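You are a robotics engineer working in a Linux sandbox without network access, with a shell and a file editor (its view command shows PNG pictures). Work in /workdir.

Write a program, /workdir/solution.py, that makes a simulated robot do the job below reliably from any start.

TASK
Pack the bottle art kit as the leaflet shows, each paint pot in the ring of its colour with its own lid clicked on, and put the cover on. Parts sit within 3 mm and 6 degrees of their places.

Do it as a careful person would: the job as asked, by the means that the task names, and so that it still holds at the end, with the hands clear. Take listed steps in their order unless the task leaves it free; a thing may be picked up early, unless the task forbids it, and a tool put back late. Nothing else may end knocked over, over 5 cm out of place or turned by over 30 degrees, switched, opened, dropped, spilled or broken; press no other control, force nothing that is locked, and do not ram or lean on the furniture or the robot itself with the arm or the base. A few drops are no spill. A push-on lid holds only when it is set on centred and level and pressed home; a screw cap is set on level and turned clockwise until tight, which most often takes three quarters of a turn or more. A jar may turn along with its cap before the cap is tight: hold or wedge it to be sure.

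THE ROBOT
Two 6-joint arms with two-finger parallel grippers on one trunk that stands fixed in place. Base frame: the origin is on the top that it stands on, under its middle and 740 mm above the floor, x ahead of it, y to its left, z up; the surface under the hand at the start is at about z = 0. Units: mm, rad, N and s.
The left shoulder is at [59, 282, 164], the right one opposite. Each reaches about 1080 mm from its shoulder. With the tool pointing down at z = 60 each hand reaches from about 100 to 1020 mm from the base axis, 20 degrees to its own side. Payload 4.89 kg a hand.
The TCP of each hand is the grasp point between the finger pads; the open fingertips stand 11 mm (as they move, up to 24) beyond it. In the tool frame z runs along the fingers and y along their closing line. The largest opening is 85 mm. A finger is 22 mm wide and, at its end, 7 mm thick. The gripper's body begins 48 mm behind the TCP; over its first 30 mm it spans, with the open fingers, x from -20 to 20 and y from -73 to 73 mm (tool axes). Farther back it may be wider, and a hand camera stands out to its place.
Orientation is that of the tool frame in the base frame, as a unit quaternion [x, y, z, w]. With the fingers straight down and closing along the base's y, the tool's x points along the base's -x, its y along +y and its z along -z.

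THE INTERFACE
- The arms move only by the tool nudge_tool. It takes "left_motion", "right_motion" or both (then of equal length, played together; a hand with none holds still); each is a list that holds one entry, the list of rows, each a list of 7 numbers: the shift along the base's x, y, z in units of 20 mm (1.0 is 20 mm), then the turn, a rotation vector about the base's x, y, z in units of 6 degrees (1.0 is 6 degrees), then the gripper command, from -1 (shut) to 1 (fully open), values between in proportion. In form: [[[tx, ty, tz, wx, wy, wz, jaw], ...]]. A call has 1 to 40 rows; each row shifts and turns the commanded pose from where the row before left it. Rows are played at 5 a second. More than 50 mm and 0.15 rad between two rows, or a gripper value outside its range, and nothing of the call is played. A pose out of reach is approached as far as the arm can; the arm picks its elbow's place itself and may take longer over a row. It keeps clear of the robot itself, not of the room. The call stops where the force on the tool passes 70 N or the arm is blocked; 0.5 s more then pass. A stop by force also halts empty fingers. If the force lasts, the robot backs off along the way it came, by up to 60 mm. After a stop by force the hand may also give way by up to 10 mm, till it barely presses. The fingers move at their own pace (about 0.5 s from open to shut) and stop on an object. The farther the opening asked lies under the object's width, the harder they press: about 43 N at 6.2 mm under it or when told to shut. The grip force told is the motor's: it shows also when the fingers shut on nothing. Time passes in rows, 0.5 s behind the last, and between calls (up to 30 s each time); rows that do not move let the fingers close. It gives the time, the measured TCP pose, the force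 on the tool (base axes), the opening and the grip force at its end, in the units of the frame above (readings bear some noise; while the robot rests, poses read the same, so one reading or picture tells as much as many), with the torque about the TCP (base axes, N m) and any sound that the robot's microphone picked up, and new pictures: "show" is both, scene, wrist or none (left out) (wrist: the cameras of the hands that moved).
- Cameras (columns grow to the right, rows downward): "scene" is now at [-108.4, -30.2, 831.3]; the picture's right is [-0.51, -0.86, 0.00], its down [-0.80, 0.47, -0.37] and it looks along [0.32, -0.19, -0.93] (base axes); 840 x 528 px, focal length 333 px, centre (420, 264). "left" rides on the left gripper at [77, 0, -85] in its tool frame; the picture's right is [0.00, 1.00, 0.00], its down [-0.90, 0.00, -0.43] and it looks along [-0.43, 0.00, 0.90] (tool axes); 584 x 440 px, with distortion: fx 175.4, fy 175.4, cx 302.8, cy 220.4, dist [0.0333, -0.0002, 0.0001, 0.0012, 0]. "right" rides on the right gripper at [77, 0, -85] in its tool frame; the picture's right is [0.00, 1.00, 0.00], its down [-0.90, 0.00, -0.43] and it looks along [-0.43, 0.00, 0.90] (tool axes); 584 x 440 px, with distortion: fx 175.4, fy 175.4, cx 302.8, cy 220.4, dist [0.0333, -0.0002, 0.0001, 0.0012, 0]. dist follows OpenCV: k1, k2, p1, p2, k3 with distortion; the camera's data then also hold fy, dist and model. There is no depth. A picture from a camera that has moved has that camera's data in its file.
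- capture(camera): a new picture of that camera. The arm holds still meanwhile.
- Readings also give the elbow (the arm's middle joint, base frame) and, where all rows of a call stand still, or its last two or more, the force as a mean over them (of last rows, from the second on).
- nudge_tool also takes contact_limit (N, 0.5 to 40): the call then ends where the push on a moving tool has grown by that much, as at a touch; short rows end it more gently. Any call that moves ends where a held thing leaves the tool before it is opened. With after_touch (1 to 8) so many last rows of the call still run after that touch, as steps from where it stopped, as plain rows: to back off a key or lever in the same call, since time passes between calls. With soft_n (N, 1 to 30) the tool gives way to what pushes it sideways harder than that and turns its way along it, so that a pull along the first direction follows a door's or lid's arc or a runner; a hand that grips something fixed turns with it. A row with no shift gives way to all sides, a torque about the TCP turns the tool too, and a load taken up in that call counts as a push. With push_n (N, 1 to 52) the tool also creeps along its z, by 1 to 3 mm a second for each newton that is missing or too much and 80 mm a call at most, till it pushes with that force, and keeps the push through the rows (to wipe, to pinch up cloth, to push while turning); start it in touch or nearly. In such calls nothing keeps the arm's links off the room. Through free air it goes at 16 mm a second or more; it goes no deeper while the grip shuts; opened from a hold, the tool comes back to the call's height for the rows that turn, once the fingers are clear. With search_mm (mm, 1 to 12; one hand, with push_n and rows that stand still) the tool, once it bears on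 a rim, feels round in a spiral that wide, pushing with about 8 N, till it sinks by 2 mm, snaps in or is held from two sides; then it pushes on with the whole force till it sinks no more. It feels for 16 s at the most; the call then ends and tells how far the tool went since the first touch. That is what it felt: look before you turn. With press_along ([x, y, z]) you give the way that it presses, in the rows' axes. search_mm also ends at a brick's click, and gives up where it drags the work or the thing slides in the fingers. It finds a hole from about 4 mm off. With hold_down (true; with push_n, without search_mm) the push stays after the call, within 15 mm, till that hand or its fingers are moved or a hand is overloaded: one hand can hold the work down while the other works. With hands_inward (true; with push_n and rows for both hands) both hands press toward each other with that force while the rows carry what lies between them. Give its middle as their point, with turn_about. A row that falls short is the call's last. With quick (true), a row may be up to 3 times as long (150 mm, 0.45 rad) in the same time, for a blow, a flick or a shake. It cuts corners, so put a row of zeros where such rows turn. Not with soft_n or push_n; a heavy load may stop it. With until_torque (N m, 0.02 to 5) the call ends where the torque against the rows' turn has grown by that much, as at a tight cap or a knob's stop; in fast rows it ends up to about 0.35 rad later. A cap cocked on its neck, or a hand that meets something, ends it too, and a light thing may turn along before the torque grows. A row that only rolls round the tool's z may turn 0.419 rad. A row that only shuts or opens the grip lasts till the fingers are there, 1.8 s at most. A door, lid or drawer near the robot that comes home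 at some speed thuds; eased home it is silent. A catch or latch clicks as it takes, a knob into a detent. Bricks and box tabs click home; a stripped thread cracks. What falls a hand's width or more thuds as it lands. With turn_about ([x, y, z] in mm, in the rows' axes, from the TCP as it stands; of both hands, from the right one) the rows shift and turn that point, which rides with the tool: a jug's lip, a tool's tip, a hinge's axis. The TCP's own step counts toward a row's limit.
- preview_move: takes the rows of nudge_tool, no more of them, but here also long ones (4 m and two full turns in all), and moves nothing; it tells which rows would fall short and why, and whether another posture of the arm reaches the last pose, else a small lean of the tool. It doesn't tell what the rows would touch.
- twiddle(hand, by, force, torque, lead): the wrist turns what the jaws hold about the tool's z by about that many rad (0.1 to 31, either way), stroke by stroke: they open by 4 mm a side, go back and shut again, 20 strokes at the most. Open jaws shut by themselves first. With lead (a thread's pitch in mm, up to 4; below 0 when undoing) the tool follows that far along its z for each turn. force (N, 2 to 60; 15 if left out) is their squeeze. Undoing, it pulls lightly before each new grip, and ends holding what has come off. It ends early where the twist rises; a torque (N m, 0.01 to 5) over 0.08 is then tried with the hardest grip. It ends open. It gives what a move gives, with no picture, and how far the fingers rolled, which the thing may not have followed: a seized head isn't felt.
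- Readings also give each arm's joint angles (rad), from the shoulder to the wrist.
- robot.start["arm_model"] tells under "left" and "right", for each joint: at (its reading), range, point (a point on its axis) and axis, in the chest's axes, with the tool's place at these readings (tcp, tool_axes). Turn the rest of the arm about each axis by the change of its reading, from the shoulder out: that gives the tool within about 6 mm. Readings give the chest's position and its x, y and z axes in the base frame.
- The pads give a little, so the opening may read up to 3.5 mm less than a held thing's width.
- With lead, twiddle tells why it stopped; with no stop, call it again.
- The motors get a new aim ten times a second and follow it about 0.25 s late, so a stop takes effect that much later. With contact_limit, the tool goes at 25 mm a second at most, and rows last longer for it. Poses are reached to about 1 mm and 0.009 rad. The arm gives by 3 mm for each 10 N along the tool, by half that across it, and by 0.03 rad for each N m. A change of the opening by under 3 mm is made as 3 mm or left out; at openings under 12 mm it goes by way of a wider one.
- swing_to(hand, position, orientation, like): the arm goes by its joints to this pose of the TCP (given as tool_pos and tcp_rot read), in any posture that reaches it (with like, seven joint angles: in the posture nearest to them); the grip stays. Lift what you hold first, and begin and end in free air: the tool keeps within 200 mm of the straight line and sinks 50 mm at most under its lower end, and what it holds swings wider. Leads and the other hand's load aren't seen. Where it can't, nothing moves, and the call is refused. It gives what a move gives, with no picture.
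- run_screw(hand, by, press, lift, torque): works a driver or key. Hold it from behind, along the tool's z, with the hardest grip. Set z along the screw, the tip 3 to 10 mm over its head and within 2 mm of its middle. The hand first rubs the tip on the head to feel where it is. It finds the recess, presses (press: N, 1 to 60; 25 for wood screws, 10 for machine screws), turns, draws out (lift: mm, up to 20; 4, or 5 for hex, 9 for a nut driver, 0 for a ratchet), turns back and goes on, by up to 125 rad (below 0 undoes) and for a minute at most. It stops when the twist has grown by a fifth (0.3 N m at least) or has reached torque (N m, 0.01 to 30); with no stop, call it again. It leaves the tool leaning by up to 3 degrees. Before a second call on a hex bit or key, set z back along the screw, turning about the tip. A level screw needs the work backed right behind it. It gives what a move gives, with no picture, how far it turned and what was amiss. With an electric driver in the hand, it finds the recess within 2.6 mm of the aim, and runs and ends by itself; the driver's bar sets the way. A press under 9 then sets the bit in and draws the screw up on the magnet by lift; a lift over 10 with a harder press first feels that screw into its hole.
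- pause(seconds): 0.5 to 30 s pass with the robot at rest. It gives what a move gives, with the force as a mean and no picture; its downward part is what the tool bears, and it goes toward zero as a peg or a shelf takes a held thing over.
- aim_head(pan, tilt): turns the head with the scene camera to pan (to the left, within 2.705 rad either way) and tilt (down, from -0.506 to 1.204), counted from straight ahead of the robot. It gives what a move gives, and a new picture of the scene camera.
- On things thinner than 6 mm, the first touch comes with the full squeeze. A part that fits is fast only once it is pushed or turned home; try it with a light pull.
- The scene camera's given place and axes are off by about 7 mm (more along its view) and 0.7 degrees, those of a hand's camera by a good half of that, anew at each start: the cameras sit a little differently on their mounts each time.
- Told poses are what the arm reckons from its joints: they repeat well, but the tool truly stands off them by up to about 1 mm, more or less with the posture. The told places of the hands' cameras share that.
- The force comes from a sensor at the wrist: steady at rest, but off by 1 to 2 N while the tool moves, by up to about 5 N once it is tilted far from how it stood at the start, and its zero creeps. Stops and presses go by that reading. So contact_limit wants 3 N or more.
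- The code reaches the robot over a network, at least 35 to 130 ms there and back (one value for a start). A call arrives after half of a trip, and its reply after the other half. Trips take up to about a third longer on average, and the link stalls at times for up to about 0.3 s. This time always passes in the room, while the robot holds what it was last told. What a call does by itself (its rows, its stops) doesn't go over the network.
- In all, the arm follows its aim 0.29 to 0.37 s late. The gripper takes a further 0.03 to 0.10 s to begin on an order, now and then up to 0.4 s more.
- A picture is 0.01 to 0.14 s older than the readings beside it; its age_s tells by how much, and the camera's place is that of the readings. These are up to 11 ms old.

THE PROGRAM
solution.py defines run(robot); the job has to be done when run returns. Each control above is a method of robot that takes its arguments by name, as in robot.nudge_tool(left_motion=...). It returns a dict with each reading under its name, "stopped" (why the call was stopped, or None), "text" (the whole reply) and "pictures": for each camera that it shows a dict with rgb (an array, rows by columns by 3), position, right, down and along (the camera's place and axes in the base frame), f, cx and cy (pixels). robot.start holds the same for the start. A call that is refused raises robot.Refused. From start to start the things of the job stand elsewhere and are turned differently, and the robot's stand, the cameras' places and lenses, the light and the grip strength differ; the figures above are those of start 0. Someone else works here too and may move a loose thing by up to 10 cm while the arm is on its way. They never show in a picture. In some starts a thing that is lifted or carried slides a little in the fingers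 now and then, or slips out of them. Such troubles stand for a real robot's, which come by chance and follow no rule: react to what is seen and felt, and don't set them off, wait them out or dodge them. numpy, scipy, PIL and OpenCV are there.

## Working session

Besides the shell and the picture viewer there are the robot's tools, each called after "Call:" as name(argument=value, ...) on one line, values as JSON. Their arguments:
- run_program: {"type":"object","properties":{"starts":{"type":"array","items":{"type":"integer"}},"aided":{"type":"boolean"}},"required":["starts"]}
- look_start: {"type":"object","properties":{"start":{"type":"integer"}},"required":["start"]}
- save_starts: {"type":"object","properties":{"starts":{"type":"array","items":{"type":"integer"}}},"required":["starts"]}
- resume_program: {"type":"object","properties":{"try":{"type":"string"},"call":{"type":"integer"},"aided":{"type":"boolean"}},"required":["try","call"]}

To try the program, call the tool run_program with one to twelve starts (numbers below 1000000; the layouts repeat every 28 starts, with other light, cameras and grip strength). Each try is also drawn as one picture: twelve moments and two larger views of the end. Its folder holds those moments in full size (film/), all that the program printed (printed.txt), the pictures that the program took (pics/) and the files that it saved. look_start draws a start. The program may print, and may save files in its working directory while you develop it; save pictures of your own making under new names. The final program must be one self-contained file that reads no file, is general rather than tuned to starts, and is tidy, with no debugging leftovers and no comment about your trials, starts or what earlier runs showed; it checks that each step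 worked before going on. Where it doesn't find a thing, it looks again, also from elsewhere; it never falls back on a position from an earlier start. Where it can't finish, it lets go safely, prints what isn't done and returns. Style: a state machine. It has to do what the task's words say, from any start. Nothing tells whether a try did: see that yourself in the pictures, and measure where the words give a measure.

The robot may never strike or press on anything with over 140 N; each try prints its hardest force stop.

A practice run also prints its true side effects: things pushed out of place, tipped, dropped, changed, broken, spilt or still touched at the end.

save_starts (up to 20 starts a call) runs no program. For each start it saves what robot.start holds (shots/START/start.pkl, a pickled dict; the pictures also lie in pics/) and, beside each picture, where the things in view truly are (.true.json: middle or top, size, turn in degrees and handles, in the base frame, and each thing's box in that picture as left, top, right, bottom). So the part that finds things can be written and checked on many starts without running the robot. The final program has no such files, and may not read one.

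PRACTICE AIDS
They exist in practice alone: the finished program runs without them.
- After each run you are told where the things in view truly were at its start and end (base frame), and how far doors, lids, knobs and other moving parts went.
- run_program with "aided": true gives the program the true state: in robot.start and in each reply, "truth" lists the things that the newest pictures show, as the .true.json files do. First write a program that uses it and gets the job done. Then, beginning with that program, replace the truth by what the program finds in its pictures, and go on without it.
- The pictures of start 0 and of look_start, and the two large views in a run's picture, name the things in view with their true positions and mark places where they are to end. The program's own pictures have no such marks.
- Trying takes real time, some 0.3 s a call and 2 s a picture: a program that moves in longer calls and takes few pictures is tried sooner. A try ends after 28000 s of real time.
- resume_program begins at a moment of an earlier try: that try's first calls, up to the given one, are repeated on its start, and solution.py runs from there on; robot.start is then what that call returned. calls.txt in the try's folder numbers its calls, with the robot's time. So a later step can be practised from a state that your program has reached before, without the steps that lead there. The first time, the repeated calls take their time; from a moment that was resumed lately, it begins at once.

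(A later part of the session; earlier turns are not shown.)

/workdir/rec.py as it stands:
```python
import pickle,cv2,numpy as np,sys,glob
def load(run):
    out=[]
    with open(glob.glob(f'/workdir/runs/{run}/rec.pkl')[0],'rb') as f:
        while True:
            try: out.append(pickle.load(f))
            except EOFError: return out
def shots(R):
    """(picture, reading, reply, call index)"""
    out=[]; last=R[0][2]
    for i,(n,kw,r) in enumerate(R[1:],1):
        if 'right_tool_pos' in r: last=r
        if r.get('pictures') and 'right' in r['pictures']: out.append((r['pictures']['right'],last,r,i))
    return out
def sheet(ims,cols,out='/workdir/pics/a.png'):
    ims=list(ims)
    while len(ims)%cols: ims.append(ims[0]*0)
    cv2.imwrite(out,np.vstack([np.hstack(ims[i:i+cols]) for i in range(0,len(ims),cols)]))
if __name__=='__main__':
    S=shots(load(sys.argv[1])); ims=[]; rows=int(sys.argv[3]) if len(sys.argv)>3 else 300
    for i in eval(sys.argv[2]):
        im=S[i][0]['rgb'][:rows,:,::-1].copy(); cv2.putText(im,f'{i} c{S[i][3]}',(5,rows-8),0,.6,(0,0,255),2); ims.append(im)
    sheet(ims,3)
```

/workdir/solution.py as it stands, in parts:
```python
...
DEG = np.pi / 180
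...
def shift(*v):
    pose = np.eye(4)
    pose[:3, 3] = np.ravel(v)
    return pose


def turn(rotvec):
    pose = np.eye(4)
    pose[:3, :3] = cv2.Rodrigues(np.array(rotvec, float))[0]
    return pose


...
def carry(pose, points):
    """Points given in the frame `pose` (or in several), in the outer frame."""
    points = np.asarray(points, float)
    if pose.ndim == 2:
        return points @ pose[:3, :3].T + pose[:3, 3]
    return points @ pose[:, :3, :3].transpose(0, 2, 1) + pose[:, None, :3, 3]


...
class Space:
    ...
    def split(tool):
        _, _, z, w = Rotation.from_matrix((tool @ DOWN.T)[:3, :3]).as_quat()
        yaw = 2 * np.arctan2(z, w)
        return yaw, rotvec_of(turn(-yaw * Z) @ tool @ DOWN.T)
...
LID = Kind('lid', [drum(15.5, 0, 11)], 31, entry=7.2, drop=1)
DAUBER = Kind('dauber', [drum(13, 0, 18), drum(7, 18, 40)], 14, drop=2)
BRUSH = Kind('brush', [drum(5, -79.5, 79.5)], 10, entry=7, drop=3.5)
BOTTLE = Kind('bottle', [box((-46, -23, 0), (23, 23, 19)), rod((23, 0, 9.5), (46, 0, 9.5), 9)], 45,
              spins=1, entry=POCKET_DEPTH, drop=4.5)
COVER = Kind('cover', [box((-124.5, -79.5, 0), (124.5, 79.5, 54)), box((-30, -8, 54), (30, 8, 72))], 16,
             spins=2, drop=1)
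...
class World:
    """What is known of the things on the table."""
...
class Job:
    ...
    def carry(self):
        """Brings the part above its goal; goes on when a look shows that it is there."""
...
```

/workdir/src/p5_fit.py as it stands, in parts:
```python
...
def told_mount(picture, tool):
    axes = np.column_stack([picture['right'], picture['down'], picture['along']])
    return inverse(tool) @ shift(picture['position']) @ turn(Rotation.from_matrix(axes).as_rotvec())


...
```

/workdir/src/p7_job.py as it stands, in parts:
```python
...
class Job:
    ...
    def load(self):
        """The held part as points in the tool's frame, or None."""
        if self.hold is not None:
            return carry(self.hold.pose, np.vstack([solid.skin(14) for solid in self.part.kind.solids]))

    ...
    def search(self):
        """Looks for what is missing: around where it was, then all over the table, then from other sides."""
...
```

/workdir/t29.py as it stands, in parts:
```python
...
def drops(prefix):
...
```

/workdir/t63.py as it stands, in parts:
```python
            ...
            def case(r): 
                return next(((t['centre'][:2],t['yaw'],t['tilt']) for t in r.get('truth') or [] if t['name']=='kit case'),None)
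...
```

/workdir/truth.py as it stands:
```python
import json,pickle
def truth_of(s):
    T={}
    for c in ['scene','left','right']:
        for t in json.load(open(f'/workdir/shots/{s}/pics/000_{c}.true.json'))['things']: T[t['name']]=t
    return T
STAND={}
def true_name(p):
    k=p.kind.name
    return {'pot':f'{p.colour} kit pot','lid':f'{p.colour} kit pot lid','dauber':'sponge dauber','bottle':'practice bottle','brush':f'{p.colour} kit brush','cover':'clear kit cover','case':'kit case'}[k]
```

View /workdir/runs/044_start2027/film.png

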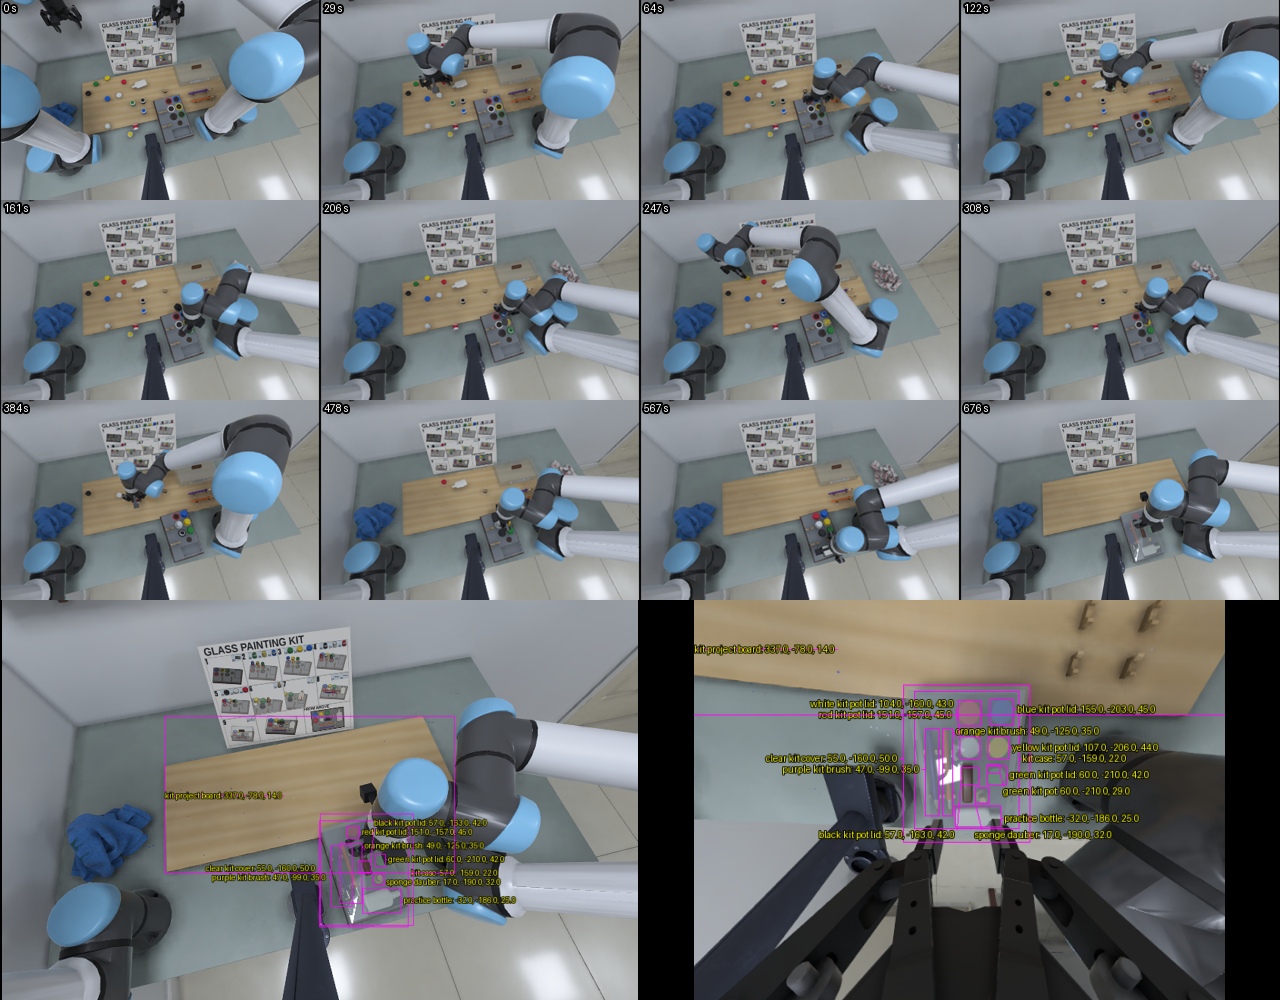

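```bash
cd /workdir && cat > t70.py <<'EOF'
from devlib import *
# case(x,y,z,yaw) | bottle,yaw dauber orange,yaw purple,yaw cover,yaw | lids blue yellow green red white black
D={
2018:"262 -128 26 -90|282 -217 33 -90|290 -169 38|229 -132 40 -90|203 -132 40 -90|263 -127 54 -90|314 -32 46|314 -79 46|314 -126 46|268 -32 46|268 -79 46|268 -126 46",
2022:"127 -167 24 -2|218 -150 37 -1|170 -140 39|131 -201 39 -2|129 -227 39 -1|126 -168 52 -2|32 -113 38|80 -114 41|127 -115 44|32 -159 38|79 -161 41|126 -161 44",
2026:"225 -113 26 173|133 -121 33 173|181 -136 38|226 -78 40 173|229 -52 40 173|225 -113 54 173|314 -175 46|268 -170 46|221 -163 46|320 -130 46|273 -123 46|226 -118 46",
2030:"165 -157 26 88|146 -66 30 88|137 -114 35|196 -154 43 88|222 -155 46 88|161 -157 53 88|108 -249 39|110 -202 40|111 -156 40|153 -252 44|156 -205 45|158 -157 45",
2034:"219 -169 26 180|129 -189 33 -179|177 -197 38|214 -134 40 -180|213 -109 40 -180|218 -169 54 -180|314 -220 46|267 -220 46|220 -220 46|314 -174 46|267 -173 46|220 -174 46",
2038:"169 -195 26 5|256 -167 39 5|207 -163 41|175 -228 41 5|178 -254 41 5|167 -194 54 5|69 -151 39|116 -147 42|162 -143 46|73 -196 39|120 -193 42|166 -189 46",
2042:"191 -163 26 -1|282 -145 33 -2|234 -136 38|195 -198 40 -1|194 -224 40 -1|191 -163 54 -1|98 -110 46|145 -111 46|192 -112 46|97 -156 46|144 -157 46|191 -158 46",
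2019:"218 -44 26 -8|310 -38 33 -8|263 -23 38|218 -79 40 -8|213 -105 40 -8|218 -44 54 -8|132 21 46|178 14 46|224 7 46|125 -25 46|171 -32 46|218 -39 46",
2023:"181 -153 26 -180|92 -173 33 180|140 -180 38|178 -118 40 -180|177 -92 40 180|182 -153 54 -180|278 -203 46|230 -204 46|183 -203 46|277 -157 46|230 -157 46|183 -157 46",
2027:"57 -159 22 -176|-32 -186 25 -176|17 -190 32|49 -125 35 -176|47 -99 35 -176|55 -160 50 -176|155 -203 45|107 -206 44|60 -210 42|151 -157 45|104 -160 43|57 -163 42",
2031:"262 -78 26 -90|282 -168 33 -90|291 -119 38|228 -82 40 -90|202 -82 40 -90|263 -77 54 -90|314 18 46|314 -29 46|314 -76 46|267 17 46|268 -29 46|268 -77 46",
2035:"207 -123 26 177|117 -138 33 177|164 -148 38|206 -88 40 176|207 -62 40 177|207 -123 54 177|300 -179 46|253 -176 46|205 -173 46|303 -133 46|256 -130 46|209 -127 46",
2039:"167 -200 26 -8|258 -192 39 -7|211 -179 41|166 -235 40 -8|162 -260 40 -8|166 -200 54 172|80 -136 40|126 -143 43|172 -149 46|73 -182 39|120 -188 43|166 -194 46",
2043:"262 -78 26 -90|283 -168 33 -90|290 -120 38|229 -82 40 -90|203 -82 40 -90|263 -78 54 -90|313 17 46|314 -29 46|314 -77 46|267 18 46|267 -29 46|268 -76 46"}
w=World()
P=[next(p for p in w.parts if p.kind is k and (c is None or p.colour==c)) for k,c in [(BOTTLE,None),(DAUBER,None),(BRUSH,'orange'),(BRUSH,'purple'),(COVER,None)]+[(LID,c) for c in 'blue yellow green red white black'.split()]]
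N=np.array([carry(p.place,p.kind.middle) for p in P])
for s,t in D.items():
    r=[[float(x) for x in f.split()] for f in t.split('|')]; c=r[0]; T=np.array([x[:3] for x in r[1:]])
    def err(a): return carry(shift(c[:3])@turn([a[0],a[1],0])@turn(c[3]*DEG*Z)@shift(0,0,4),N)-T
    a=least_squares(lambda a:err(a)[:,2],[0.,0.]).x; e=np.linalg.norm(err(a),axis=1)
    dy=max(abs((x[3]-c[3]+(90 if i==4 else 180))%(180 if i==4 else 360)-(90 if i==4 else 180)) for i,x in enumerate(r[1:]) if len(x)>3)
    print(s,'lean %.1f'%(np.hypot(*a)/DEG),'worst %.1f mm'%e.max(),P[e.argmax()],'worst turn',dy)
EOF
python3 t70.py; md5sum solution.py runs/044_start2043/solution.py runs/043_start2018/solution.py
```

```text
2018 lean 0.3 worst 1.5 mm orange brush worst turn 0.0
2022 lean 3.9 worst 1.5 mm black lid worst turn 1.0
2026 lean 0.3 worst 1.9 mm orange brush worst turn 0.0
2030 lean 6.3 worst 2.0 mm orange brush worst turn 0.0
2034 lean 0.3 worst 1.2 mm purple brush worst turn 1.0
2038 lean 4.4 worst 2.4 mm red lid worst turn 0.0
2042 lean 0.3 worst 1.6 mm white bottle worst turn 1.0
2019 lean 0.3 worst 2.3 mm white bottle worst turn 0.0
2023 lean 0.3 worst 2.2 mm orange brush worst turn 0.0
2027 lean 1.8 worst 1.6 mm clear cover worst turn 0.0
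2031 lean 0.3 worst 1.5 mm green lid worst turn 0.0
2035 lean 0.3 worst 2.3 mm orange brush worst turn 1.0
2039 lean 4.2 worst 1.3 mm blue lid worst turn 1.0
2043 lean 0.3 worst 1.5 mm orange brush worst turn 0.0
72a82c45ba8c49733a38dffa43ea095a  solution.py
72a82c45ba8c49733a38dffa43ea095a  runs/044_start2043/solution.py
72a82c45ba8c49733a38dffa43ea095a  runs/043_start2018/solution.py
```

```bash
cd /workdir && cat > t71.py <<'EOF'
import re,glob,json,numpy as np,cv2
D=eval(re.search(r'D=(\{.*?"\})',open('t70.py').read(),re.S)[1])
rows=[]
for s,t in D.items():
    r=[[float(x) for x in f.split()] for f in t.split('|')]; lids=np.array(r[6:])
    fs=sorted(glob.glob(f'runs/04[34]_start{s}/pics/*_right.json'))
    cams=[]
    for f in fs:
        d=json.load(open(f)); p=np.array(d['position']); R=np.array([d[k] for k in('right','down','along')])
        z=0.903*R[2]-0.43*R[1]; cams.append((f,d,p,R,p-77*np.cross(R[0],z)+85*z))
    tiles=[]
    for L in lids:
        low=[i for i,c in enumerate(cams) if np.hypot(*(c[4]-L)[:2])<16 and c[4][2]-L[2]<24]
        i=next(j for j in range(low[0],len(cams)) if cams[j][4][2]-L[2]>45)
        f,d,p,R,_=cams[i]; q=R@(L-(0,0,8)-p); u,v=d['f']*q[0]/q[2]+d['cx'],d['fy']*q[1]/q[2]+d['cy']
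        im=cv2.getRectSubPix(cv2.imread(f[:-4]+'png'),(64,64),(u,v)); tiles.append(cv2.resize(im,(96,96)))
    lab=np.full((96,60,3),255,np.uint8); cv2.putText(lab,str(s),(4,52),0,.6,(0,0,0),1)
    rows.append(np.hstack([lab]+tiles))
cv2.imwrite('pics/pots.png',np.hstack([np.vstack(rows[:7]),np.vstack(rows[7:])]))
EOF
python3 t71.py; cat runs/04[34]_*/printed.txt | sort | uniq -c
```

```text
      1 Setback: the case is not where it was.
      1 Setback: the fingers did not close on the yellow pot.
      2 Setback: the load has moved in the fingers.
      1 Setback: the sponge dauber has shifted between the fingers.
      1 Setback: the white lid has shifted between the fingers.
      1 Setback: the white pot has shifted between the fingers.
     14 The kit is packed and covered.
```

View /workdir/pics/pots.png

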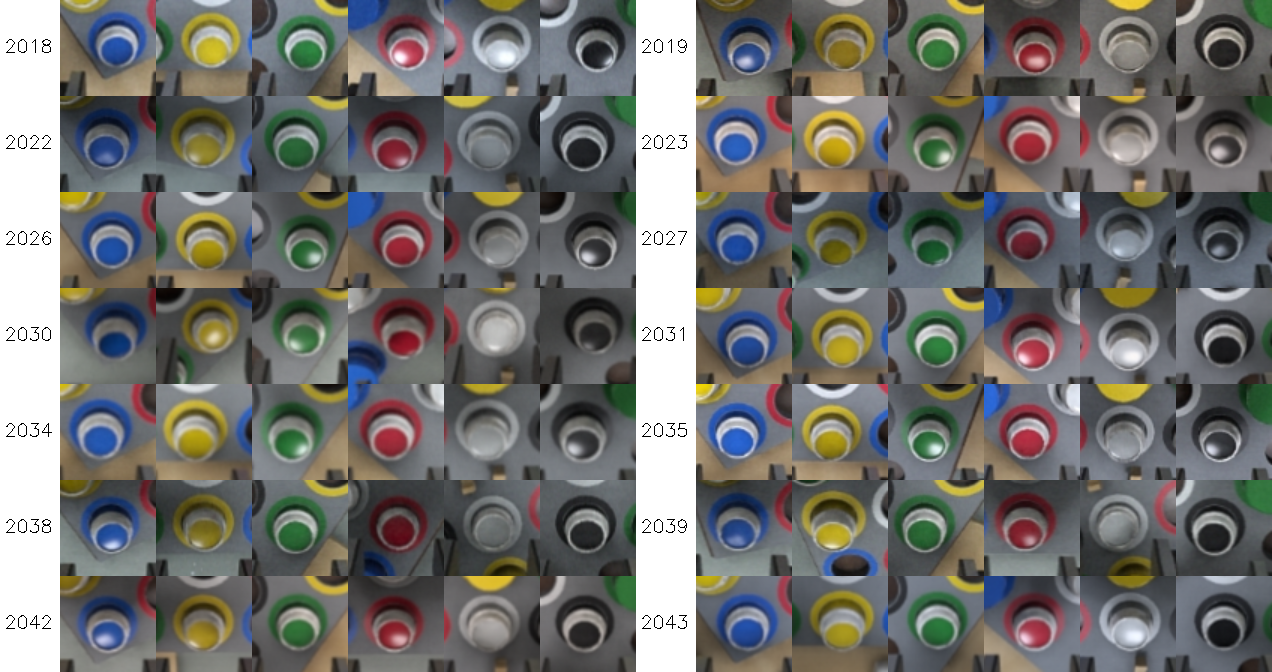

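```bash
cd /workdir && python3 - <<'EOF'
import glob,json,numpy as np,os,cv2
rows=[]
for run in sorted(glob.glob('runs/04[34]_*')):
    T=[]
    for f in sorted(glob.glob(run+'/pics/*_right.json')):
        d=json.load(open(f)); p=np.array(d['position']); R=np.array([d[k] for k in('right','down','along')])
        z=0.903*R[2]-0.43*R[1]; T.append((f,p-77*np.cross(R[0],z)+85*z))
    hits=[i for i in range(18,len(T)-3) if all(abs(T[i+k][1][2]-136)<3 for k in range(3)) and abs(T[i-1][1][2]-136)>3]
    print(run[-4:],[(os.path.basename(T[i][0])[:3],[t[1].round().astype(int).tolist() for t in T[i-2:i+1]]) for i in hits])
    if run[-4:] in('2026','2031'):
        for i in hits[:1]: rows.append(np.hstack([cv2.resize(cv2.imread(T[j][0][:-4]+'png'),(438,330)) for j in (i-1,i,i+1,i+2)]))
if rows: cv2.imwrite('pics/drops.png',np.vstack(rows))
EOF
ls -la pics/drops.png
```

```text
2018 []
2022 []
2026 [('199', [[75, 64, 91], [77, 65, 36], [140, -7, 136]])]
2030 []
2034 [('074', [[135, 65, 91], [136, 65, 37], [181, -9, 135]])]
2038 [('240', [[118, -189, 55], [114, -189, 110], [200, -118, 136]])]
2042 []
2019 []
2023 []
2027 [('067', [[334, -66, 86], [335, -64, 101], [273, -86, 137]])]
2031 [('213', [[58, 112, 92], [59, 112, 37], [118, 74, 136]])]
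2035 []
2039 []
2043 []
-rw-r--r-- 1 agent agent 1335890 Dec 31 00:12 pics/drops.png
```

View /workdir/pics/drops.png

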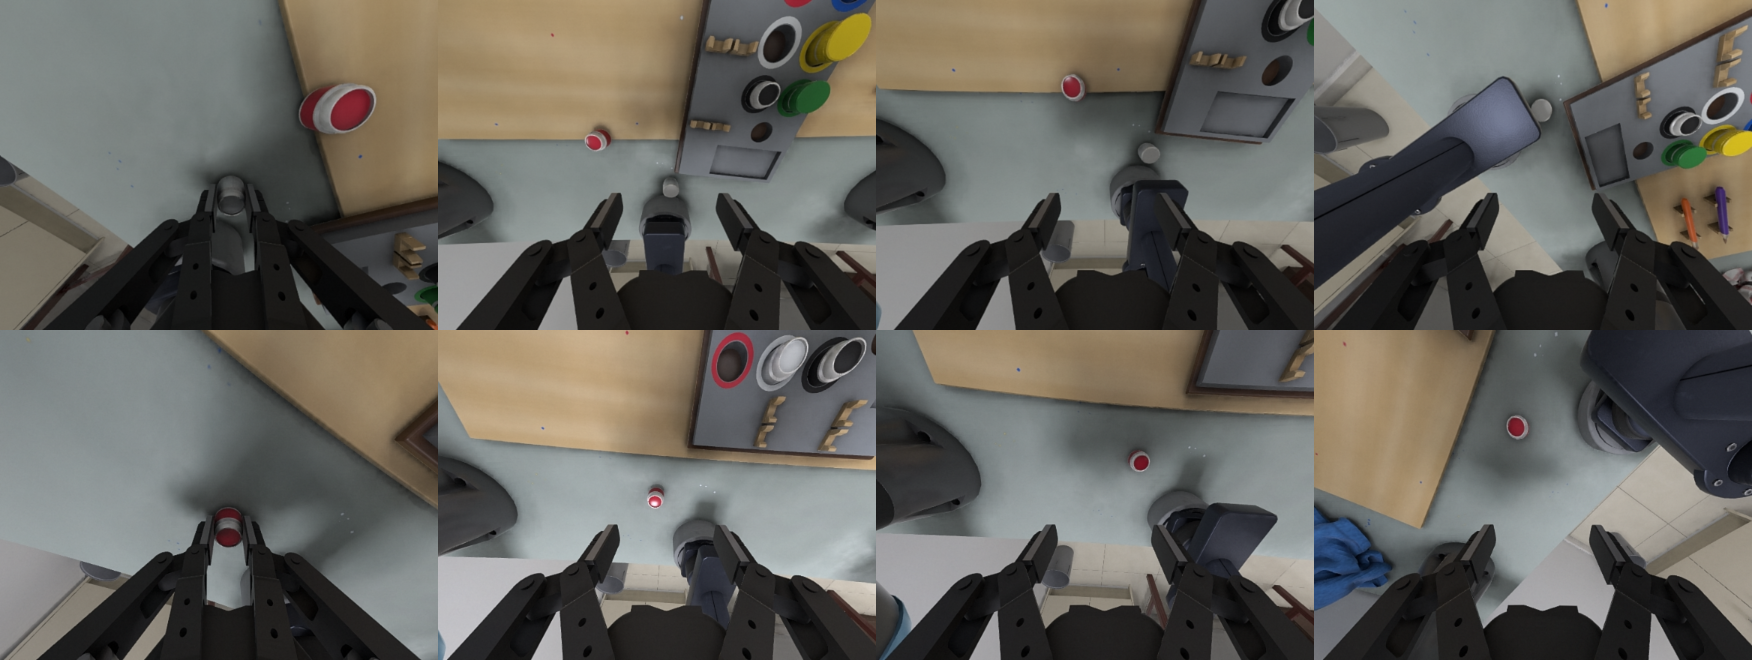

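```bash
cd /workdir && for r in 043_start2026:199 044_start2031:213; do ls runs/${r%:*}/pics | grep right.png | grep -B3 -A1 "^${r#*:}" | tr '\n' ' '; echo; done; md5sum solution.py final_b.py
```

```text
188_right.png 190_right.png 193_right.png 199_right.png 201_right.png 
202_right.png 204_right.png 208_right.png 213_right.png 215_right.png 
72a82c45ba8c49733a38dffa43ea095a  solution.py
72a82c45ba8c49733a38dffa43ea095a  final_b.py
```

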